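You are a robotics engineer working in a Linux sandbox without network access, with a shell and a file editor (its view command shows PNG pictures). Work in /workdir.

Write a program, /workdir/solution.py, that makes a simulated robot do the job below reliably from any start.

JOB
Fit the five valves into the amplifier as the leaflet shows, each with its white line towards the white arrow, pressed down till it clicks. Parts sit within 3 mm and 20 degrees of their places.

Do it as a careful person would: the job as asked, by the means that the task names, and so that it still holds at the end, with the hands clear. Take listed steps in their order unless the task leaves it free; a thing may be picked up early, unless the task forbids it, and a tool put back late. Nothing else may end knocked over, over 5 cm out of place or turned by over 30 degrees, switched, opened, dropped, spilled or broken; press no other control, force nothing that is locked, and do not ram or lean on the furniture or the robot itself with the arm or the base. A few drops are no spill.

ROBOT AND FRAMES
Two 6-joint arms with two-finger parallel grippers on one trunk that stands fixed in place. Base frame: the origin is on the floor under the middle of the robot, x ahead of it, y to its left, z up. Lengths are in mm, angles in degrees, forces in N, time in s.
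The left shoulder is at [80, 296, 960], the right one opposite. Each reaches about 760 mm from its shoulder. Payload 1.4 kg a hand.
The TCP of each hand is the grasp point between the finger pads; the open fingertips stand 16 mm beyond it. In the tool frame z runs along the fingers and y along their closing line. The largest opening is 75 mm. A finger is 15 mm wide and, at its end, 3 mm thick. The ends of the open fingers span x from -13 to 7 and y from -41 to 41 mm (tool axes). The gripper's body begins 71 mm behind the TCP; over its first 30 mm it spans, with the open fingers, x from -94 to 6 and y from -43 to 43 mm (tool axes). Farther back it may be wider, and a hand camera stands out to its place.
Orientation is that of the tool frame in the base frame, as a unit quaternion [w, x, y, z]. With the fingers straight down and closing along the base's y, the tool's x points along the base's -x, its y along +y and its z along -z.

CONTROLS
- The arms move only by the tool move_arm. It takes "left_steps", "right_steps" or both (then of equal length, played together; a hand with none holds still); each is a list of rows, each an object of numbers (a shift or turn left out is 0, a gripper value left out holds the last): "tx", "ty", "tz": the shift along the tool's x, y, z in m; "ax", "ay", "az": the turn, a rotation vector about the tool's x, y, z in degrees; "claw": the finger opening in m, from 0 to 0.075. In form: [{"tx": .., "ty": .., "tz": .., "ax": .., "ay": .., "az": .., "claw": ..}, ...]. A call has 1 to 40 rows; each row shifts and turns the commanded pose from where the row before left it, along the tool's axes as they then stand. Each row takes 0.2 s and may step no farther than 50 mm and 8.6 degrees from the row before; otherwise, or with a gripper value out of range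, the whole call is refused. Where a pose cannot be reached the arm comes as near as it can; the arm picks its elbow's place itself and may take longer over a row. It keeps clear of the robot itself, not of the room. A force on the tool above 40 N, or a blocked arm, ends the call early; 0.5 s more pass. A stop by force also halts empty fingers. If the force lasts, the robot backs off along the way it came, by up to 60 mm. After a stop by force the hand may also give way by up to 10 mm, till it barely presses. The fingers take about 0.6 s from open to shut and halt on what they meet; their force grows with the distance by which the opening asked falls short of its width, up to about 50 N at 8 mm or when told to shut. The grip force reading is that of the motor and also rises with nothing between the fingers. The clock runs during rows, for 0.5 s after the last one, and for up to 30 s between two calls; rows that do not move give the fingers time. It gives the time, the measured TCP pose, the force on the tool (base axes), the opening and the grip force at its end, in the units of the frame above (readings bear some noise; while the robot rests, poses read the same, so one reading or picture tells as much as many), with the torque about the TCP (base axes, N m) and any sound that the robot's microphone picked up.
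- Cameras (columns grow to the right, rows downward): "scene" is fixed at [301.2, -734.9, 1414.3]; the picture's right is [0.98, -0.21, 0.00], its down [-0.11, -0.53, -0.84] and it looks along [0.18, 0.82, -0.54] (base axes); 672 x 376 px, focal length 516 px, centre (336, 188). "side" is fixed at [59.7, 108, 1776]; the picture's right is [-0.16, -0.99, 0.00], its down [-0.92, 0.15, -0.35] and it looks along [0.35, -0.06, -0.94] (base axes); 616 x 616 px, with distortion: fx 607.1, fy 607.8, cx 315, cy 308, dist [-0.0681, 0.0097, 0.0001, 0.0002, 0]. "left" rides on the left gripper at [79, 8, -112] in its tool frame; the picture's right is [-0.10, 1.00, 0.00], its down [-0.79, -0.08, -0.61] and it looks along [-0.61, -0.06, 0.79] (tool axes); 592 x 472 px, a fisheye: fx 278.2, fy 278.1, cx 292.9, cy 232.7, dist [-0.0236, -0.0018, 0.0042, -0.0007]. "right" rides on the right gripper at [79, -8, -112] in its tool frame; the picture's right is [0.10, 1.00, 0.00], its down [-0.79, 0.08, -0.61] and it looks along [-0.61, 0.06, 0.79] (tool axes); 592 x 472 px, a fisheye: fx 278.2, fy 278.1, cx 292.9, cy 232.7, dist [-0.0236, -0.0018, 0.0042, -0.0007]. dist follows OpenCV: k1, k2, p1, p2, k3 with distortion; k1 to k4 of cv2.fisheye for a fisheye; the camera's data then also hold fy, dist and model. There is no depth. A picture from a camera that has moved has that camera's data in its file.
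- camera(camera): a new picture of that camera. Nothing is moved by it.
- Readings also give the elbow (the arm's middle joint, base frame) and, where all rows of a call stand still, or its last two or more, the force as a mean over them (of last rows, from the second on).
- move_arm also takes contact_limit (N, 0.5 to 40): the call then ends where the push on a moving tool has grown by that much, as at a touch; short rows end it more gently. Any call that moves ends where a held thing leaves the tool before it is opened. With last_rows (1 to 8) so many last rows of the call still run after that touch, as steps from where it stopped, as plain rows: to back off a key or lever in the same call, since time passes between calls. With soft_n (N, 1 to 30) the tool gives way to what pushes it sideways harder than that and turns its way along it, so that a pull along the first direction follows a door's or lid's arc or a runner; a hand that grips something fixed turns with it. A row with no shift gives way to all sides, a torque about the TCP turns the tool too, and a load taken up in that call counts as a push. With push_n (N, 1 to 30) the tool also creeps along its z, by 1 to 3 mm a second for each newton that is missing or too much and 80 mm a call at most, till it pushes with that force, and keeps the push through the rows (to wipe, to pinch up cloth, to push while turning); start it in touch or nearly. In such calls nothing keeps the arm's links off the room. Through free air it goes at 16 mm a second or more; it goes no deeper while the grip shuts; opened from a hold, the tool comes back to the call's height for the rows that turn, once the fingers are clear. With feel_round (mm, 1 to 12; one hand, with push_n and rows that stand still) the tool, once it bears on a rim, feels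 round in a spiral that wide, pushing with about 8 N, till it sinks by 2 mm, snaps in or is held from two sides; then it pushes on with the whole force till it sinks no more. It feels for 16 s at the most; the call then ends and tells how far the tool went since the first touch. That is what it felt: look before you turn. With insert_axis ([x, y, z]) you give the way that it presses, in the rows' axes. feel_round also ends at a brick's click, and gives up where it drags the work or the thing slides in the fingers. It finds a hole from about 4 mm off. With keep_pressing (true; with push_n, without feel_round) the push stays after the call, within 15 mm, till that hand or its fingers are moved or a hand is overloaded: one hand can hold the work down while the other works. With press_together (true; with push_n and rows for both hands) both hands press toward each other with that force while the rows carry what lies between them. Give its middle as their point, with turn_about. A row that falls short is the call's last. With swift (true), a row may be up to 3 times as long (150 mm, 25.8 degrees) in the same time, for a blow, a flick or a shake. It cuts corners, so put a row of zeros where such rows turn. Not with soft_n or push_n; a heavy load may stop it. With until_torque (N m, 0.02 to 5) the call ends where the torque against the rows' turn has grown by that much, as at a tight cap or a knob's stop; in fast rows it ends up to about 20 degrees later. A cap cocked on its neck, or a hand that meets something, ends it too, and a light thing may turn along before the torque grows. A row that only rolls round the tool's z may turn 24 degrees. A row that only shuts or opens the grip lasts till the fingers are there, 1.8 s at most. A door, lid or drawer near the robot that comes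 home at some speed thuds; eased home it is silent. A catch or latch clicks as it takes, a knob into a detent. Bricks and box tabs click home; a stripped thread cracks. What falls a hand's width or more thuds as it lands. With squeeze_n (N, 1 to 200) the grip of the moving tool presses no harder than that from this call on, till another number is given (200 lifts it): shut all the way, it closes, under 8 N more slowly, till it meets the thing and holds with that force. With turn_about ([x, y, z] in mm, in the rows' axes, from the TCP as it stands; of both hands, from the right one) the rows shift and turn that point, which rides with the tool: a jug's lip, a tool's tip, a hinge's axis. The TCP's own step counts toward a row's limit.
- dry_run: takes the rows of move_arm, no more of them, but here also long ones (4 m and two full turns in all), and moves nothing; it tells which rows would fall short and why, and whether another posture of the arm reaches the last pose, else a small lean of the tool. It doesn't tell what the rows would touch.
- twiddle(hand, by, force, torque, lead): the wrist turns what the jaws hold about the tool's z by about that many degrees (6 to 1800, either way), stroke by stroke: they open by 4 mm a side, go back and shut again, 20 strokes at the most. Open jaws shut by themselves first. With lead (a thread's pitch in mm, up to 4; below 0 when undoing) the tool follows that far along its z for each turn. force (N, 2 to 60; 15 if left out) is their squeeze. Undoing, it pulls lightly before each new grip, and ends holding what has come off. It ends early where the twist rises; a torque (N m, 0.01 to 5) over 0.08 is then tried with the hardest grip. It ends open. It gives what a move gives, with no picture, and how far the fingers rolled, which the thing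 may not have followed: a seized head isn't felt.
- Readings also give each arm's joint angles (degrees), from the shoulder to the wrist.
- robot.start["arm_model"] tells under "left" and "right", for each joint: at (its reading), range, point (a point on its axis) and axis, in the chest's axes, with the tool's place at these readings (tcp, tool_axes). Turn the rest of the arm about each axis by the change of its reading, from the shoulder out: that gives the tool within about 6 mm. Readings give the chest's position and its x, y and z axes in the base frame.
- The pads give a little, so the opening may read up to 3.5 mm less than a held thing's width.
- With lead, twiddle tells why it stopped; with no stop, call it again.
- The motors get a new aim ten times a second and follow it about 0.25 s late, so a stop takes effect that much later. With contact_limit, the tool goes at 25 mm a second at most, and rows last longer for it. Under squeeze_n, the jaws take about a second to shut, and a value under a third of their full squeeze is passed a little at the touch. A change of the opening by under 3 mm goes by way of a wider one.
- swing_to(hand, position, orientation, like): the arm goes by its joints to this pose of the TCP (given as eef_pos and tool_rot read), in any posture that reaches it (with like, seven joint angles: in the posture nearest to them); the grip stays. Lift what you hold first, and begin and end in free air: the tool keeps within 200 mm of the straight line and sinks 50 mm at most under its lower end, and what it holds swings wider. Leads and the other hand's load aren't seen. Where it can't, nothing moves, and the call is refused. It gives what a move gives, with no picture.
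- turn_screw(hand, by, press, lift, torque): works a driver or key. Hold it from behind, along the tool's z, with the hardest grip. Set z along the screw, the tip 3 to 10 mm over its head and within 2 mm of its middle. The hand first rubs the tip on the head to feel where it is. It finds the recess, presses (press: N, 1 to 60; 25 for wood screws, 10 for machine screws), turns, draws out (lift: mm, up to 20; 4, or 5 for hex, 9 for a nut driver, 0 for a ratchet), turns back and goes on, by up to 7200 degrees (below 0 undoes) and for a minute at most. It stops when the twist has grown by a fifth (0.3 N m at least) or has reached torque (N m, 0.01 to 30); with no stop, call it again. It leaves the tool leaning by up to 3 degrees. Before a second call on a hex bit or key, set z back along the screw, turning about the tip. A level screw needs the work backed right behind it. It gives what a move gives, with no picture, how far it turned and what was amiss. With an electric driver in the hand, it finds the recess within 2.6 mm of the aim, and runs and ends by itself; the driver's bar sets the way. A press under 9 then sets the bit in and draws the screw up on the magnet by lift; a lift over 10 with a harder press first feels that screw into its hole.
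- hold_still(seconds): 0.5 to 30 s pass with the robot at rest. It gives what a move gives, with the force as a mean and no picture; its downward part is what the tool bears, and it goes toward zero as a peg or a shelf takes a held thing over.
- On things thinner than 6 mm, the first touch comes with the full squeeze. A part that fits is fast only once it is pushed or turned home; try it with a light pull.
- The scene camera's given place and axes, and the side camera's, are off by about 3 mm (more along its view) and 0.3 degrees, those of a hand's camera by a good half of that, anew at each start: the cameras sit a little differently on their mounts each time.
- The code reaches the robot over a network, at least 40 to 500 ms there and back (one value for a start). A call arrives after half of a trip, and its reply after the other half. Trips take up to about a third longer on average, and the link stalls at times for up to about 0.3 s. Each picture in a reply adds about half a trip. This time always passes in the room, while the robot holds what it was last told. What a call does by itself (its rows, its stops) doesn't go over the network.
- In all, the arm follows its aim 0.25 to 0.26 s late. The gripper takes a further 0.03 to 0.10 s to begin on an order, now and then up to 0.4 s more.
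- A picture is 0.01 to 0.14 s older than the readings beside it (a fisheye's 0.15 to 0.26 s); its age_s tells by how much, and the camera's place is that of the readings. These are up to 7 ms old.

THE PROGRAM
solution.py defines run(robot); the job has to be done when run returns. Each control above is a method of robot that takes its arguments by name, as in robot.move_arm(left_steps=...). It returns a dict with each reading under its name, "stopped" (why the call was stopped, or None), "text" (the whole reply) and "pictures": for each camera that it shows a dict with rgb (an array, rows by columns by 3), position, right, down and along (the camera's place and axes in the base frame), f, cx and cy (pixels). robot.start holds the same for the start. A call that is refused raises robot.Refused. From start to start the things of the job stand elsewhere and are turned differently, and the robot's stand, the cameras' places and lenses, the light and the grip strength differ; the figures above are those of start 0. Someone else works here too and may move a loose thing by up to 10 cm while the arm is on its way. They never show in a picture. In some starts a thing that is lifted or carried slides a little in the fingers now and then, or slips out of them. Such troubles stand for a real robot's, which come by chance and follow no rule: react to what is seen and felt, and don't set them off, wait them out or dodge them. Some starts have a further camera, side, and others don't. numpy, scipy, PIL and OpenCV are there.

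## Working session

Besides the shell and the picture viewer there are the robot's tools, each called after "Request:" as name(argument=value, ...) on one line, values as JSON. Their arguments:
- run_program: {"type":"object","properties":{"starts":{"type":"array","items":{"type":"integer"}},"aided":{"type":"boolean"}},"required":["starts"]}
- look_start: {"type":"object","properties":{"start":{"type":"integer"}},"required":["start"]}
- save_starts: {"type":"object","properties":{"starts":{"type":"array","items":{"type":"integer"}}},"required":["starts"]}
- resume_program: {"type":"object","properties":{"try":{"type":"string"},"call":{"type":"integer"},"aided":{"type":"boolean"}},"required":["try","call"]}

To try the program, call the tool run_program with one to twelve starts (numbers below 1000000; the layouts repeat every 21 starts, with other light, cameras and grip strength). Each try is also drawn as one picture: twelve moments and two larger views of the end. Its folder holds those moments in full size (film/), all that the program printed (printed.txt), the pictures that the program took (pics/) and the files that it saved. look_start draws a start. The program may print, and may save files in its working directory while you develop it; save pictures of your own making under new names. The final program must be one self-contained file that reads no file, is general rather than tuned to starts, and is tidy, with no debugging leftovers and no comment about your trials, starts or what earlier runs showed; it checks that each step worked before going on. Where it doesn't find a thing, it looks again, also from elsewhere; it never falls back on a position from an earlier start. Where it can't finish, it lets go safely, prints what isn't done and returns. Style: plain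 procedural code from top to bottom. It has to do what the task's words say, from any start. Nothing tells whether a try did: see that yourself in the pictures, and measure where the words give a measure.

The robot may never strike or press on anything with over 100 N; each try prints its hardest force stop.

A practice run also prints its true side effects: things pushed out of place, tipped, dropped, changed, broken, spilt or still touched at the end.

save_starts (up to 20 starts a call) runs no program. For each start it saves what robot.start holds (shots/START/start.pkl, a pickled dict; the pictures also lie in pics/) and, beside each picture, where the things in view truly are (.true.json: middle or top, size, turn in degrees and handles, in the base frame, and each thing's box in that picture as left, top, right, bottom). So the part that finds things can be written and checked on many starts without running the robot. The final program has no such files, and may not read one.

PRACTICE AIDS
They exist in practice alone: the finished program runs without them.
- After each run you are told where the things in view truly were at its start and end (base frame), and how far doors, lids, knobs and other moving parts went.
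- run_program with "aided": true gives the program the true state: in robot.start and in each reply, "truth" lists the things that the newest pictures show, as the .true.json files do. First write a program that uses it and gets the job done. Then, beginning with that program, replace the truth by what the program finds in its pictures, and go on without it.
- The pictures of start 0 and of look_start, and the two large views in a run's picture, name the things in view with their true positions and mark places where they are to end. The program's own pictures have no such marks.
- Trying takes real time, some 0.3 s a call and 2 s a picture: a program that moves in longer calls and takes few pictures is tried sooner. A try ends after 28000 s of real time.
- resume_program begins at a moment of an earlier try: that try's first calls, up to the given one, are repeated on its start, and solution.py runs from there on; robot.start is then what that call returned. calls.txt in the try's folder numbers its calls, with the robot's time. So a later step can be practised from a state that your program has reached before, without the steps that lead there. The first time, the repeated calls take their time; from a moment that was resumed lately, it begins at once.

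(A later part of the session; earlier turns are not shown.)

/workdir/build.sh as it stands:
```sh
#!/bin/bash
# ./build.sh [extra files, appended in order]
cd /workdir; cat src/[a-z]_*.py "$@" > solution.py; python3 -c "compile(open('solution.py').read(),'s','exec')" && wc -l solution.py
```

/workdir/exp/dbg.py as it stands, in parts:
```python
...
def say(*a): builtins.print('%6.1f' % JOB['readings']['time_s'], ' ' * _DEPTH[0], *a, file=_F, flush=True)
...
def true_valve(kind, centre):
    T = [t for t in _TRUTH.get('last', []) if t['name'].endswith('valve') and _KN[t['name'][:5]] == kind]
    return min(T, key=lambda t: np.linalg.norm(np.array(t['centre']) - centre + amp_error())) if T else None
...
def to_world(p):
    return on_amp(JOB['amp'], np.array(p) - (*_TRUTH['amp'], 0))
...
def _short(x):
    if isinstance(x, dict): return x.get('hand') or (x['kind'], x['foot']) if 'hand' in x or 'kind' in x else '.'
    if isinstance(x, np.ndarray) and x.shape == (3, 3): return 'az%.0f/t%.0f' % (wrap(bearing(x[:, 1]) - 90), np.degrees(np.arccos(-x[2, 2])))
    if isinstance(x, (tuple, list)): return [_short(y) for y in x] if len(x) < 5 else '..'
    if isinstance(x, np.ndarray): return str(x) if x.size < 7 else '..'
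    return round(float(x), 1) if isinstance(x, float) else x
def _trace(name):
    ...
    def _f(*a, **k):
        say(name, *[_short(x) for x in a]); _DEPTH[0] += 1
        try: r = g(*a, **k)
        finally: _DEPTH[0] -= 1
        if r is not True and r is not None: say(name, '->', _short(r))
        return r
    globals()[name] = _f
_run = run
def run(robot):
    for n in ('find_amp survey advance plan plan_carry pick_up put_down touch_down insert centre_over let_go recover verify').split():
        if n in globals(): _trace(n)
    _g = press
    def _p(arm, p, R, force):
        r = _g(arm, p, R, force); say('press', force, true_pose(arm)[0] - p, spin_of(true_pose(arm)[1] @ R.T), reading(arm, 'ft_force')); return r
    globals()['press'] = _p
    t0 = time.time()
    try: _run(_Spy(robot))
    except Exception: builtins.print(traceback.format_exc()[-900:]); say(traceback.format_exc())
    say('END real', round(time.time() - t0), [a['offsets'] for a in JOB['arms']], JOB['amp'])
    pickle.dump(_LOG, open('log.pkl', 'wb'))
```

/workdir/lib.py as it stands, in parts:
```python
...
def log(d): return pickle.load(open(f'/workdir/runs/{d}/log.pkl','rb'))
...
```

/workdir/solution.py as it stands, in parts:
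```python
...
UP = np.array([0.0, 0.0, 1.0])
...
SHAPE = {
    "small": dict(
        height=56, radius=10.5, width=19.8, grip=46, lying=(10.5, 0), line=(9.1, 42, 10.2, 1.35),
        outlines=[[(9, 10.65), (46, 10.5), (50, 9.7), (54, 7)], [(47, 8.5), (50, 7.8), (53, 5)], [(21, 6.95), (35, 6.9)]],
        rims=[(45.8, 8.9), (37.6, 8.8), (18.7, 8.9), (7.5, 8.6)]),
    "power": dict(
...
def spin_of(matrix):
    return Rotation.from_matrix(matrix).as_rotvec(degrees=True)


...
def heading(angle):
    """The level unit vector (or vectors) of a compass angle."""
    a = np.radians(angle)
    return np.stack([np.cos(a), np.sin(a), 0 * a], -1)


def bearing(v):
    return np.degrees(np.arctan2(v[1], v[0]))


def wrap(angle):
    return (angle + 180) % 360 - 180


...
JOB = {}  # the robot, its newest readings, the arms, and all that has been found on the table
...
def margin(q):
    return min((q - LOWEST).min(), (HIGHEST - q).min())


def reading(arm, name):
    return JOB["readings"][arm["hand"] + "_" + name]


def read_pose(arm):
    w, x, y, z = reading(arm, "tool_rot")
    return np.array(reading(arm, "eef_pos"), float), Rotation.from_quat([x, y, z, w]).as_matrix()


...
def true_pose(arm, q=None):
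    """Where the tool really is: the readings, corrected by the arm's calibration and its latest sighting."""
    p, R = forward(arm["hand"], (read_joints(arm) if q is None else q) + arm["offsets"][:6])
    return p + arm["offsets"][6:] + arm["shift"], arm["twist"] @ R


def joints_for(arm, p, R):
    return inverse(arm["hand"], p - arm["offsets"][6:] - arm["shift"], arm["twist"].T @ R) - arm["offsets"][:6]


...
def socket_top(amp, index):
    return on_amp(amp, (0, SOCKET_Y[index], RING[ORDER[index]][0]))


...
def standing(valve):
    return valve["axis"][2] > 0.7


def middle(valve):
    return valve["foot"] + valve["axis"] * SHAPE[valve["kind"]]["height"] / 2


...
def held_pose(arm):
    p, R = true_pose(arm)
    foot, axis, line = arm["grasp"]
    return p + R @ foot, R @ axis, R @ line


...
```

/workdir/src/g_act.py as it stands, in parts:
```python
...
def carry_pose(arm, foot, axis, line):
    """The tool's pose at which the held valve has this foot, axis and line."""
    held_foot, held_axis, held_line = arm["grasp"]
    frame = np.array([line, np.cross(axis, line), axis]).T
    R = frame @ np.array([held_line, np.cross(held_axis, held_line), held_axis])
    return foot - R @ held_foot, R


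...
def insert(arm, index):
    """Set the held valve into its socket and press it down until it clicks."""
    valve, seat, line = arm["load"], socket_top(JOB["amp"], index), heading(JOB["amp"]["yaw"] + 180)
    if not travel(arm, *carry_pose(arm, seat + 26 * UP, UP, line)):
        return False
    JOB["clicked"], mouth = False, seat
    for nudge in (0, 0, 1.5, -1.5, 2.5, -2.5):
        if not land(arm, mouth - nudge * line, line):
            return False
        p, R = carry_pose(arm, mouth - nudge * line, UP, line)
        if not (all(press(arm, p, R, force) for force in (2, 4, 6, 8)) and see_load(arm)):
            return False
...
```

```bash
cd /workdir; python3 - <<'E'
s=open('src/g_act.py').read()
s=s.replace('''    valve, seat, line = arm["load"], socket_top(JOB["amp"], index), heading(JOB["amp"]["yaw"] + 180)
    if not travel''','''    valve, seat, arrow = arm["load"], socket_top(JOB["amp"], index), JOB["amp"]["yaw"] + 180

    def ease(turn):
        return min(margin(joints_for(arm, *carry_pose(arm, seat + 8 * UP, UP, heading(arrow + turn)))), 16) - abs(turn) / 5

    line = heading(arrow + max(range(-8, 9, 2), key=ease))
    if not travel''')
open('src/g_act.py','w').write(s)
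s=open('exp/dbg.py').read()
s=s.replace("for n in ('find_amp survey advance plan plan_carry pick_up put_down touch_down insert centre_over let_go recover verify').split():","for n in ('find_amp survey advance inspect plan plan_carry pick_up put_down touch_down insert land let_go free_hand sits_home fill_socket').split():")
s=s.replace("if r is not True and r is not None: say(name, '->', _short(r))","if r is not True and r is not None: say(name, '->', _short(r))\n        if name == 'survey': say('VALVES', [(v['kind'][:2], middle(v).round().tolist(), 's' if standing(v) else 'L') for v in JOB['valves']], JOB['rack'])")
s=s.replace("_run = run\n","""_fit_valve = fit_valve
def fit_valve(*a, **k):
    r = _fit_valve(*a, **k); _TRUTH.setdefault('scores', []).append(round(float(r[3]), 2)); return r
def _vs(kind, foot, axis, line):
    c = foot + axis * SHAPE[kind]['height'] / 2; t = true_valve(kind, c)
    if not t or 'amp' not in _TRUTH: return ''
    return 'err %s tilt %d z %d dyaw %s' % (c - to_world(t['centre']), t['tilt'], t['foot_top_z'][0], '?' if line is None else round(wrap(bearing(line) - t['yaw'] + 90 - JOB['amp']['yaw'])))
_see_load, _see_valve = see_load, see_valve
def see_load(arm):
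    _TRUTH['scores'] = []; r = _see_load(arm)
    if not arm['load']: return r
    f, a, l = held_pose(arm)
    say('load' if r else 'LOAD FAILED', f - socket_top(JOB['amp'], min(JOB['amp']['filled'], 4)), 'ax', np.degrees(a[:2]), 'ln %.0f' % wrap(bearing(l) - 180 - JOB['amp']['yaw']), _TRUTH['scores'], 'g', arm['grasp'][0], 'w', reading(arm, 'gripper_width'), _vs(arm['load']['kind'], f, a, l))
    return r
def see_valve(cam, valve, reach):
    _TRUTH['scores'] = []; r = _see_valve(cam, valve, reach)
    say('see' if r else 'SEE FAILED', valve['kind'][:2], valve['foot'], np.degrees(valve['axis'][:2]), _TRUTH['scores'], valve['sure'], _vs(valve['kind'], valve['foot'], valve['axis'], valve['line']))
    return r
_run = run
""")
s=s.replace("say('press', force, true_pose(arm)[0] - p,","say('press', force, 'bend %.0f' % np.linalg.norm(spin_of(arm['aim'][1] @ read_pose(arm)[1].T)), true_pose(arm)[0] - p,")
open('exp/dbg.py','w').write(s)
E
OMP_NUM_THREADS=1 python3 mock.py 10 | tail -1; ./build.sh exp/dbg.py; python3 -m pyflakes solution.py 2>/dev/null | head
```

```text
10 (650, -150) R[c0 > V1 az-35 t60 gap16 b18 e23] L[c0 >] R[c0 > V2 az-10 t40 gap5 b18 e48] L[c0 >] R[c0 > V3 az-33 t45 gap18 b17 e44] L[c0 >] R[c0 > V4 az6 t35 gap10 b17 e58] L[c0 >] R[c0 > V5 az10 t30 gap8 b15 e48] robot 428 calls 196 margin 4 cpu 18
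1388 solution.py
```

Request:
run_program(starts=[105,106,115], aided=true)

```text
start 105: the program ran to its end; ended at 3750 s after 1795 calls; force stops 0; side effects: none; picture: runs/020_start105/film.png
truly, at the start (base frame, mm): small preamp valve middle [401.0, 137.0, 809.0], turned -61.0 degrees; small preamp valve middle [394.0, 247.0, 809.0], turned -116.0 degrees; brown based power valve middle [315.0, 124.0, 803.0], turned 92.0 degrees; brown based power valve middle [598.0, 198.0, 776.0], turned 101.0 degrees; tall rectifier valve middle [344.0, 37.0, 814.0], turned 103.0 degrees; valve rack middle [443.0, 198.0, 774.0], turned -86.0 degrees; memory stick middle [595.0, 335.0, 764.0], turned 70.0 degrees; valve amplifier middle [550.0, -150.0, 815.0], turned -90.0 degrees; guitar pick middle [680.0, 399.0, 760.0], turned 0.0 degrees
truly, at the end (base frame, mm): small preamp valve middle [527.0, -92.0, 841.0], turned -89.0 degrees; small preamp valve middle [528.0, -50.0, 841.0], turned -90.0 degrees; brown based power valve middle [527.0, -142.0, 857.0], turned -92.0 degrees; brown based power valve middle [669.0, 243.0, 775.0], turned -48.0 degrees; tall rectifier valve middle [342.0, -222.0, 814.0], turned -110.0 degrees; computer mouse middle [147.0, 593.0, 783.0], turned 8.0 degrees; mouse button middle [135.0, 616.0, 794.0], slid to -0.0 (shut 0.0, open 1.0); echo pedal footswitch middle [594.0, -485.0, 806.0], slid to -0.0 (shut 0.0, open 2.0); drive pedal footswitch middle [594.0, -365.0, 806.0], slid to -0.0 (shut 0.0, open 2.0); valve rack middle [443.0, 198.0, 774.0], turned -86.0 degrees; memory stick middle [595.0, 335.0, 764.0], turned 70.0 degrees; echo pedal middle [630.0, -485.0, 778.0], turned -90.0 degrees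; drive pedal middle [630.0, -365.0, 778.0], turned -90.0 degrees; echo time knob middle [666.0, -468.0, 803.0], turned to 135.0 degrees (shut 0.0, open 270.0); drive tone knob middle [666.0, -382.0, 803.0], turned to 135.0 degrees (shut 0.0, open 270.0); echo mix knob middle [666.0, -502.0, 803.0], turned to 135.0 degrees (shut 0.0, open 270.0)
truly, parts that move: mouse button slides from 0 (shut) to 1 (open) mm: -0 at the start, -0 to -0 on the way, -0 at the end; scroll wheel turns from 0 (shut) to 360 (open) degrees: 0 at the start, 0 to 0 on the way, 0 at the end; forward arrow key slides from 0 (shut) to 2 (open) mm: -0 at the start, -0 to -0 on the way, -0 at the end; second shift key slides from 0 (shut) to 2 (open) mm: -0 at the start, -0 to -0 on the way, -0 at the end; down arrow key slides from 0 (shut) to 2 (open) mm: -0 at the start, -0 to -0 on the way, -0 at the end; enter key slides from 0 (shut) to 2 (open) mm: -0 at the start, -0 to -0 on the way, -0 at the end; drive pedal footswitch slides from 0 (shut) to 2 (open) mm: -0 at the start, -0 to -0 on the way, -0 at the end; drive gain knob turns from 0 (shut) to 270 (open) degrees: 135 at the start, 135 to 135 on the way, 135 at the end
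Not done: no valve is fitted in V4, V5

start 106: the program ran to its end; ended at 1990 s after 727 calls; force stops 0; side effects: none; picture: runs/020_start106/film.png
truly, at the start (base frame, mm): small preamp valve middle [387.0, 138.0, 809.0], turned -65.0 degrees; small preamp valve middle [386.0, 248.0, 809.0], turned -120.0 degrees; brown based power valve middle [333.0, 313.0, 803.0], turned 63.0 degrees; brown based power valve middle [317.0, 138.0, 803.0], turned 95.0 degrees; tall rectifier valve middle [565.0, 172.0, 814.0], turned -140.0 degrees; drive pedal footswitch middle [594.0, -315.0, 806.0], slid to -0.0 (shut 0.0, open 2.0); echo pedal footswitch middle [594.0, -435.0, 806.0], slid to -0.0 (shut 0.0, open 2.0); drive pedal middle [630.0, -315.0, 778.0], turned -90.0 degrees; valve amplifier middle [550.0, -100.0, 815.0], turned -90.0 degrees; valve rack middle [431.0, 196.0, 774.0], turned -90.0 degrees; drive gain knob middle [666.0, -298.0, 803.0], turned to 135.0 degrees (shut 0.0, open 270.0); drive tone knob middle [666.0, -332.0, 803.0], turned to 135.0 degrees (shut 0.0, open 270.0); echo pedal middle [630.0, -435.0, 778.0], turned -90.0 degrees; echo time knob middle [666.0, -418.0, 803.0], turned to 135.0 degrees (shut 0.0, open 270.0); echo mix knob middle [666.0, -452.0, 803.0], turned to 135.0 degrees (shut 0.0, open 270.0); patch lead plug middle [699.0, -331.0, 778.0], turned -90.0 degrees
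truly, at the end (base frame, mm): small preamp valve middle [527.0, 0.0, 841.0], turned -91.0 degrees; small preamp valve middle [527.0, -42.0, 841.0], turned -91.0 degrees; brown based power valve middle [333.0, 313.0, 803.0], turned 63.0 degrees; brown based power valve middle [317.0, 138.0, 803.0], turned 95.0 degrees; tall rectifier valve middle [565.0, 172.0, 814.0], turned -140.0 degrees; valve rack middle [431.0, 196.0, 774.0], turned -90.0 degrees; memory stick middle [595.0, 385.0, 764.0], turned 70.0 degrees; computer mouse middle [147.0, 643.0, 783.0], turned 8.0 degrees; drive pedal footswitch middle [594.0, -315.0, 806.0], slid to -0.0 (shut 0.0, open 2.0); guitar pick middle [680.0, 449.0, 760.0], turned 0.0 degrees; echo pedal footswitch middle [594.0, -435.0, 806.0], slid to -0.0 (shut 0.0, open 2.0)
truly, parts that move: drive pedal footswitch slides from 0 (shut) to 2 (open) mm: -0 at the start, -0 to -0 on the way, -0 at the end; echo pedal footswitch slides from 0 (shut) to 2 (open) mm: -0 at the start, -0 to -0 on the way, -0 at the end; drive gain knob turns from 0 (shut) to 270 (open) degrees: 135 at the start, 135 to 135 on the way, 135 at the end; drive tone knob turns from 0 (shut) to 270 (open) degrees: 135 at the start, 135 to 135 on the way, 135 at the end; echo time knob turns from 0 (shut) to 270 (open) degrees: 135 at the start, 135 to 135 on the way, 135 at the end; echo mix knob turns from 0 (shut) to 270 (open) degrees: 135 at the start, 135 to 135 on the way, 135 at the end; mouse button slides from 0 (shut) to 1 (open) mm: -0 at the start, -0 to -0 on the way, -0 at the end; scroll wheel turns from 0 (shut) to 360 (open) degrees: 0 at the start, 0 to 0 on the way, 0 at the end
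Not done: no valve is fitted in V3, V4, V5

start 115: the program ran to its end; ended at 1824 s after 732 calls; force stops 0; side effects: none; picture: runs/020_start115/film.png
truly, at the start (base frame, mm): small preamp valve middle [487.0, 109.0, 809.0], turned -65.0 degrees; small preamp valve middle [488.0, 219.0, 809.0], turned -120.0 degrees; brown based power valve middle [517.0, 303.0, 803.0], turned 164.0 degrees; brown based power valve middle [412.0, 213.0, 803.0], turned -167.0 degrees; tall rectifier valve middle [651.0, 217.0, 814.0], turned -40.0 degrees; valve rack middle [532.0, 167.0, 774.0], turned -90.0 degrees; computer mouse middle [247.0, 593.0, 783.0], turned 8.0 degrees; mouse button middle [235.0, 616.0, 794.0], slid to -0.0 (shut 0.0, open 1.0)
truly, at the end (base frame, mm): small preamp valve middle [508.0, -221.0, 788.0], turned 108.0 degrees; small preamp valve middle [451.0, -57.0, 788.0], turned -92.0 degrees; brown based power valve middle [517.0, 303.0, 803.0], turned 164.0 degrees; brown based power valve middle [412.0, 213.0, 803.0], turned -167.0 degrees; tall rectifier valve middle [651.0, 217.0, 814.0], turned -40.0 degrees; computer mouse middle [247.0, 593.0, 783.0], turned 8.0 degrees; forward arrow key middle [115.0, 564.0, 769.0], slid to -0.0 (shut 0.0, open 2.0); second shift key middle [107.0, 582.0, 770.0], slid to -0.0 (shut 0.0, open 2.0); down arrow key middle [97.0, 563.0, 769.0], slid to -0.0 (shut 0.0, open 2.0); enter key middle [101.0, 600.0, 772.0], slid to -0.0 (shut 0.0, open 2.0); back arrow key middle [79.0, 561.0, 769.0], slid to -0.0 (shut 0.0, open 2.0); hash key middle [106.0, 618.0, 773.0], slid to -0.0 (shut 0.0, open 2.0); up arrow key middle [82.0, 580.0, 770.0], slid to -0.0 (shut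 0.0, open 2.0); backspace key middle [100.0, 636.0, 774.0], slid to -0.0 (shut 0.0, open 2.0); quote key middle [71.0, 597.0, 772.0], slid to -0.0 (shut 0.0, open 2.0); echo pedal footswitch middle [694.0, -485.0, 806.0], slid to -0.0 (shut 0.0, open 2.0)
truly, parts that move: mouse button slides from 0 (shut) to 1 (open) mm: -0 at the start, -0 to -0 on the way, -0 at the end; scroll wheel turns from 0 (shut) to 360 (open) degrees: 0 at the start, 0 to 0 on the way, 0 at the end; forward arrow key slides from 0 (shut) to 2 (open) mm: -0 at the start, -0 to -0 on the way, -0 at the end; second shift key slides from 0 (shut) to 2 (open) mm: -0 at the start, -0 to -0 on the way, -0 at the end; down arrow key slides from 0 (shut) to 2 (open) mm: -0 at the start, -0 to -0 on the way, -0 at the end; enter key slides from 0 (shut) to 2 (open) mm: -0 at the start, -0 to -0 on the way, -0 at the end; back arrow key slides from 0 (shut) to 2 (open) mm: -0 at the start, -0 to -0 on the way, -0 at the end; hash key slides from 0 (shut) to 2 (open) mm: -0 at the start, -0 to -0 on the way, -0 at the end
Not done: no valve is fitted in V1, V2, V3, V4, V5
```

```bash
cd /workdir; ls; wc -l src/*; ls runs | tail -12; ls runs/020_start106
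```

```text
build.sh
edges.py
exp
kin.py
lib.py
m.png
m1.png
m_leaf.png
m_scene.png
m_side.png
mock.py
mont.py
pics
runs
shots
solution.py
src
start0
summ.py
summ2.py
summ3.py
t1.pkl
t1.py
t10.py
t11.py
t12.py
t13.py
t14.py
t15.py
t16.pkl
t16.py
t17.pkl
t17.py
t18.py
t19.py
t2.py
t20.py
t21.py
t22.py
t23.py
t24.py
t25.py
t26.py
t27.pkl
t27.py
t28.py
t29.py
t3.py
t30.py
t31.pkl
t31.py
t32.py
t33.pkl
t33.py
t34.py
t4.py
t5.py
t6.py
t7.py
t8.py
t9.pkl
t9.py
vis.py
   91 src/a_head.py
  202 src/b_arms.py
  170 src/c_picture.py
  181 src/d_valve.py
  196 src/e_plan.py
  181 src/f_see.py
  213 src/g_act.py
   59 src/h_run.py
 1293 total
017_start76
017_start80
018_start64
018_start82
019_start84
019_start89
019_start90
019_start94
019_start98
020_start105
020_start106
020_start115
calls.txt
film
film.png
log.pkl
log.txt
pics
printed.txt
solution.py
```

```bash
cd /workdir; cat src/a_head.py src/b_arms.py
```

```text
"""Fit five valves into the amplifier, in the leaflet's order, white lines towards the arrows.

Lengths are in mm and angles in degrees, in the robot's base frame. All seeing is done with the
two hand cameras, by fitting outline models of the amplifier and the valves to their pictures.
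"""
import cv2
import numpy as np
from scipy.optimize import least_squares
from scipy.spatial.transform import Rotation

UP = np.array([0.0, 0.0, 1.0])
TABLE, RACK_TOP, RACK_SEAT, CHASSIS = 760.0, 788.0, 781.0, 812.8

# The sockets V1 to V5: the valve that the leaflet shows in each, and its place along the row.
ORDER = ["small", "small", "power", "power", "rectifier"]
SOCKET_Y = [100.0, 58.0, 8.0, -44.0, -97.0]
RING = {"small": (820.0, 11.5, 7.07), "power": (824.2, 16.1, 10.6), "rectifier": (824.2, 16.1, 10.6)}

# Each valve from its pins up. Outlines are (height, radius) along the glass, the getter dome, the base and the
# plates; rims are the circles of dome, mica discs and base. line is the white line on the side (from, to, radius,
# half width), stripe its continuation over the top, and plain the contrast at which it counts as seen. tint is the
# range of the base's warmth, lying the height of the middle and the slope of the axis when it lies on its side.
SHAPE = {
    "small": dict(
        height=56, radius=10.5, width=19.8, grip=46, lying=(10.5, 0), tint=(-0.15, 0.15), plain=0.14,
        outlines=[[(9, 10.65), (46, 10.5), (50, 9.7), (54, 7)], [(47, 8.5), (50, 7.8), (53, 5)], [(21, 6.95), (35, 6.9)]],
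        rims=[(45.8, 8.9), (37.6, 8.8), (18.7, 8.9), (7.5, 8.6)],
        line=(9.1, 42, 10.2, 1.35), stripe=[(47, 10.3), (50, 9.7), (52.3, 8.5), (54, 7), (55.2, 4.8)]),
    "power": dict(
        height=87, radius=16, width=27.6, grip=72, lying=(15, -2), tint=(0.25, 0.7), plain=0.25,
        outlines=[[(35, 14.6), (75, 14.3), (82, 11), (86, 5.6)], [(77.5, 13), (81, 10.4), (84.5, 6.6)],
                  [(13, 15.5), (33, 15.9)], [(45, 9.5), (60, 9.4)]],
        rims=[(78.3, 12.1), (66.6, 11.9), (39.4, 12), (32.6, 14.3), (13.2, 15.5)],
        line=(12.1, 32.6, 15.9, 2), stripe=[(78.5, 13), (82, 11), (84, 8.7), (86, 5.6), (86.7, 3)]),
    "rectifier": dict(
        height=108, radius=21.5, width=41, grip=74, lying=(22, 6), tint=(-0.15, 0.2), plain=0.25,
        outlines=[[(35, 14.7), (48, 17.5), (62, 20.6), (72, 21.2), (84, 18.8), (94, 16.4), (101, 12.5)],
                  [(100, 12.5), (104, 9.3), (107, 6.4)], [(14, 15.7), (33, 15.7)], [(46, 11.8), (84, 11.6)]],
        rims=[(100.4, 12), (89.1, 12.3), (39.8, 11.5), (33.7, 14.6), (13.4, 15.4)],
        line=(12.7, 33.5, 16, 1.9), stripe=[(103, 11), (104.5, 9.5), (106, 7.5), (107.2, 5.2), (107.8, 3)]),
}


# ---------------------------------------------------------------- geometry

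def spin(vector):
    """The rotation matrix of a rotation vector in degrees."""
    return Rotation.from_rotvec(np.array(vector, float), degrees=True).as_matrix()


def spin_of(matrix):
    return Rotation.from_matrix(matrix).as_rotvec(degrees=True)


def rx(angle):
    c, s = np.cos(np.radians(angle)), np.sin(np.radians(angle))
    return np.array([[1, 0, 0], [0, c, -s], [0, s, c]])


def ry(angle):
    c, s = np.cos(np.radians(angle)), np.sin(np.radians(angle))
    return np.array([[c, 0, s], [0, 1, 0], [-s, 0, c]])


def rz(angle):
    c, s = np.cos(np.radians(angle)), np.sin(np.radians(angle))
    return np.array([[c, -s, 0], [s, c, 0], [0, 0, 1]])


def unit(v):
    return v / (np.linalg.norm(v, axis=-1, keepdims=True) + 1e-9)


def heading(angle):
    """The level unit vector (or vectors) of a compass angle."""
    a = np.radians(angle)
    return np.stack([np.cos(a), np.sin(a), 0 * a], -1)


def bearing(v):
    return np.degrees(np.arctan2(v[1], v[0]))


def wrap(angle):
    return (angle + 180) % 360 - 180


def tool(azimuth, tilt):
    """Fingers leaning from straight down towards the azimuth, closing level."""
    return rz(azimuth) @ ry(180 - tilt)



def align(a, b):
    """The smallest rotation that takes direction a to direction b."""
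    normal = np.cross(a, b)
    return spin(unit(normal) * np.degrees(np.arctan2(np.linalg.norm(normal), a @ b)))


# ---------------------------------------------------------------- the arms

SIDE = {"left": 1, "right": -1}
LOWEST, HIGHEST = np.array([-148, -88, 24, -88, 2, -118]), np.array([173, 118, 175, 88, 178, 118])
PLAY = np.array([0.22, 1.05, 0.8, 0.7, 0.6, 0.6])  # degrees by which each joint trails its command
STIFFNESS = np.array([80, 80, 80, 10, 10, 10])  # N m per radian
JOB = {}  # the robot, its newest readings, the arms, and all that has been found on the table


def forward(hand, q):
    """The tool's pose at six joint angles."""
    s = SIDE[hand]
    R = rz(-s * q[0])
    p = (60, 300 * s, 960) + R @ (20, 0, 0)
    for bend, link in ((q[1], (0, 0, 264)), (q[2] - 90, (245, 0, 60)), (q[3], (74, 0, 0))):
        R = R @ ry(bend)
        p = p + R @ link
    R = R @ rz(s * (q[4] - 90)) @ rx(-s * q[5])
    return p + R @ (166.3, 0, -44), R @ ry(90)


def inverse(hand, p, R):
    """The joint angles for a pose of the tool; out of reach, those of the stretched arm."""
    s, upper, fore = SIDE[hand], 264, np.hypot(245, 60)
    wrist = p - R @ (44, 0, 166.3) - (60, 300 * s, 960)
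    M = rz(-bearing(wrist)) @ R @ ry(-90)
    pitch, yaw = bearing((M[0, 0], -M[2, 0])), np.degrees(np.arcsin(np.clip(M[1, 0], -1, 1)))
    roll = bearing((rz(-yaw) @ ry(-pitch) @ M)[1:, 1])
    out = np.hypot(*wrist[:2]) - 20 - 74 * np.cos(np.radians(pitch))
    up = wrist[2] + 74 * np.sin(np.radians(pitch))
    d = np.clip(np.hypot(out, up), 40, upper + fore - 0.01)
    lift = bearing((up, out)) - np.degrees(np.arccos((upper ** 2 + d * d - fore ** 2) / (2 * upper * d)))
    elbow = 180 + bearing((245, 60)) - np.degrees(np.arccos((upper ** 2 + fore ** 2 - d * d) / (2 * upper * fore)))
    return np.array([-s * bearing(wrist), lift, elbow, pitch - lift - elbow + 90, 90 + s * yaw, -s * roll])


def margin(q):
    """The degrees left to the nearest joint limit; those of the stretching elbow gain little reach, and count half."""
    return min(((q - LOWEST) * (1, 1, 0.5, 1, 1, 1)).min(), (HIGHEST - q).min())


def shoulder(arm):
    return np.array([60, 300 * SIDE[arm["hand"]], 960])


def reading(arm, name):
    return JOB["readings"][arm["hand"] + "_" + name]


def read_pose(arm):
    w, x, y, z = reading(arm, "tool_rot")
    return np.array(reading(arm, "eef_pos"), float), Rotation.from_quat([x, y, z, w]).as_matrix()


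def read_joints(arm):
    return inverse(arm["hand"], *read_pose(arm))


def true_pose(arm, q=None):
    """Where the tool really is: the readings, corrected by the arm's calibration and its latest sighting."""
    p, R = forward(arm["hand"], (read_joints(arm) if q is None else q) + arm["offsets"][:6])
    return p + arm["offsets"][6:] + arm["shift"], arm["twist"] @ R


def joints_for(arm, p, R):
    return inverse(arm["hand"], p - arm["offsets"][6:] - arm["shift"], arm["twist"].T @ R) - arm["offsets"][:6]


def within_reach(arm, p, R):
    """Joint angles for a pose, which is drawn towards the shoulder if the arm would be too stretched."""
    inwards = unit((shoulder(arm) - p) * (1, 1, 0))
    for drawn in range(0, 100, 2):
        q = joints_for(arm, p + drawn * inwards, R)
        if q[2] > LOWEST[2] + 8:
            break
    return np.clip(q, LOWEST + 5, HIGHEST - 5)


def calibrate():
    """Fit the amplifier's place and each arm's joint offsets and base shift to all sightings so far."""
    amp, arms = JOB["amp"], JOB["arms"]

    def misfit(x):
        amp.update(xy=x[:2], yaw=x[2])
        parts = []
        for arm, offsets in zip(arms, x[3:].reshape(2, 9)):
            arm.update(offsets=offsets, shift=np.zeros(3), twist=np.eye(3))
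            parts.append(offsets / (1, 1.5, 2, 2.5, 2.5, 2.5, 4, 4, 4))
            for q, place, attitude in arm["sightings"]:
                p, R = true_pose(arm, q)
                parts += [(p - on_amp(amp, place)) / 3, spin_of(R @ (rz(x[2]) @ attitude).T)]
        return np.concatenate(parts)

    guess = np.r_[amp["xy"], amp["yaw"], arms[0]["offsets"], arms[1]["offsets"]]
    misfit(least_squares(misfit, guess, loss="soft_l1", f_scale=2, x_scale="jac", max_nfev=8).x)


def play_rows(arm, rows, **options):
    """Run rows of one arm; False if the robot stopped them."""
    for i in range(0, len(rows), 40):
        JOB["readings"] = JOB["robot"].move_arm(**{arm["hand"] + "_steps": rows[i:i + 40]}, **options)
        JOB["clicked"] |= "snap" in str(JOB["readings"].get("heard"))
        if JOB["readings"]["stopped"]:
            arm.update(aim=read_pose(arm), adrift=True)
            return False
    return True


def command(arm, path, rest=3):
    """Aim at joint angles one after the other, and rest at the last."""
    rows = []
    for q in path:
        (p0, R0), (p, R) = arm["aim"], forward(arm["hand"], q)
        turn = spin_of(R0.T @ R)
        n = 1 + int(max(np.linalg.norm(p - p0) / 45, np.linalg.norm(turn) / 8))
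        for i in range(n):
            shift = (p - p0) @ R0 @ spin(turn * i / n) / n / 1000
            rows.append(dict(zip(("tx", "ty", "tz", "ax", "ay", "az"), map(float, [*shift, *turn / n]))))
        arm["aim"] = (p, R)
    return play_rows(arm, rows + [{}] * rest)


def follow(arm, path, rest=3):
    """Go through joint angles, leading each joint by its play so that it really gets there."""
    way = np.clip(np.diff([read_joints(arm), *path], axis=0) / 0.08, -1, 1)
    aims = path + arm["trim"] + PLAY * way
    if not command(arm, aims, rest):
        return False
    if rest:
        arm["trim"] = np.clip(arm["trim"] + 0.3 * (path[-1] - read_joints(arm)) * np.abs(way[-1]), -0.6, 0.6)
    return True


def straight(arm, start, end, pace):
    """Joint angles along the straight line between two poses."""
    (p0, R0), (p, R) = start, end
    turn = spin_of(R @ R0.T)
    n = 1 + int(max(np.linalg.norm(p - p0) / pace, np.linalg.norm(turn) * 4 / pace))
    return [within_reach(arm, p0 + s * (p - p0), spin(s * turn) @ R0) for s in np.arange(1, n + 1) / n]


def glide(arm, p, R, pace=8, tries=1):
    """Go straight to a pose nearby; further tries take out what the readings show to be left."""
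    for _ in range(tries):
        if not follow(arm, np.array(straight(arm, true_pose(arm), (p, R), pace))):
            return False
        if np.linalg.norm(true_pose(arm)[0] - p) < 0.6:
            break
    return True


def rise(arm, height, pace=8):
    p, R = true_pose(arm)
    return glide(arm, p + height * UP, R, pace)


def travel(arm, p, R):
    """Go up, across and down to a pose, no higher than what stands in between asks for."""
    start, things = true_pose(arm), obstacles(stray=0 if arm["load"] else 80)
    for level in np.arange(max(start[0][2], p[2]), 1100, 15).tolist() + [1100]:
        top, over = (np.r_[start[0][:2], level], start[1]), (np.r_[p[:2], level], R)
        a, b = within_reach(arm, *top), within_reach(arm, *over)
        across = np.linspace(a, b, 2 + int(np.max(np.abs(b - a) / (3.5, 3.5, 3.5, 6, 6, 6))))
        points = np.vstack([hand_points(arm, reading(arm, "gripper_width")), load_points(arm)])
        if all(clearance(points, *true_pose(arm, q), things) > 20 for q in across):
            break
    if not follow(arm, np.array(straight(arm, start, top, 20)), rest=0):
        return False
    if arm["adrift"]:
        # After a stop the robot's aim is known only roughly; a swing sets it anew.
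        x, y, z, w = Rotation.from_matrix(arm["aim"][1]).as_quat().tolist()
        try:
            JOB["readings"] = JOB["robot"].swing_to(hand=arm["hand"], position=arm["aim"][0].tolist(), orientation=[w, x, y, z])
            arm["adrift"] = False
        except JOB["robot"].Refused:
            pass
    return follow(arm, np.array([*across[1:], *straight(arm, over, (p, R), 15)]))


def park(arm):
    side = SIDE[arm["hand"]]
    p = np.array([330.0, 440 * side, 1030])
    return np.linalg.norm(true_pose(arm)[0] - p) < 50 or travel(arm, p, tool(25 * side, 25))


def set_opening(arm, width):
    return play_rows(arm, [{"claw": float(np.clip(width, 0, 75)) / 1000}] * (6 if width == 0 else 4), squeeze_n=40)


def leaning(arm, q, force):
    """The aim at which the soft joints, held at q, press with this force (N)."""
    p = forward(arm["hand"], q)[0]
    levers = np.array([forward(arm["hand"], q + np.degrees(1e-4) * e)[0] - p for e in np.eye(6)]) / 0.1
    return q + np.degrees(levers @ force / STIFFNESS)
```

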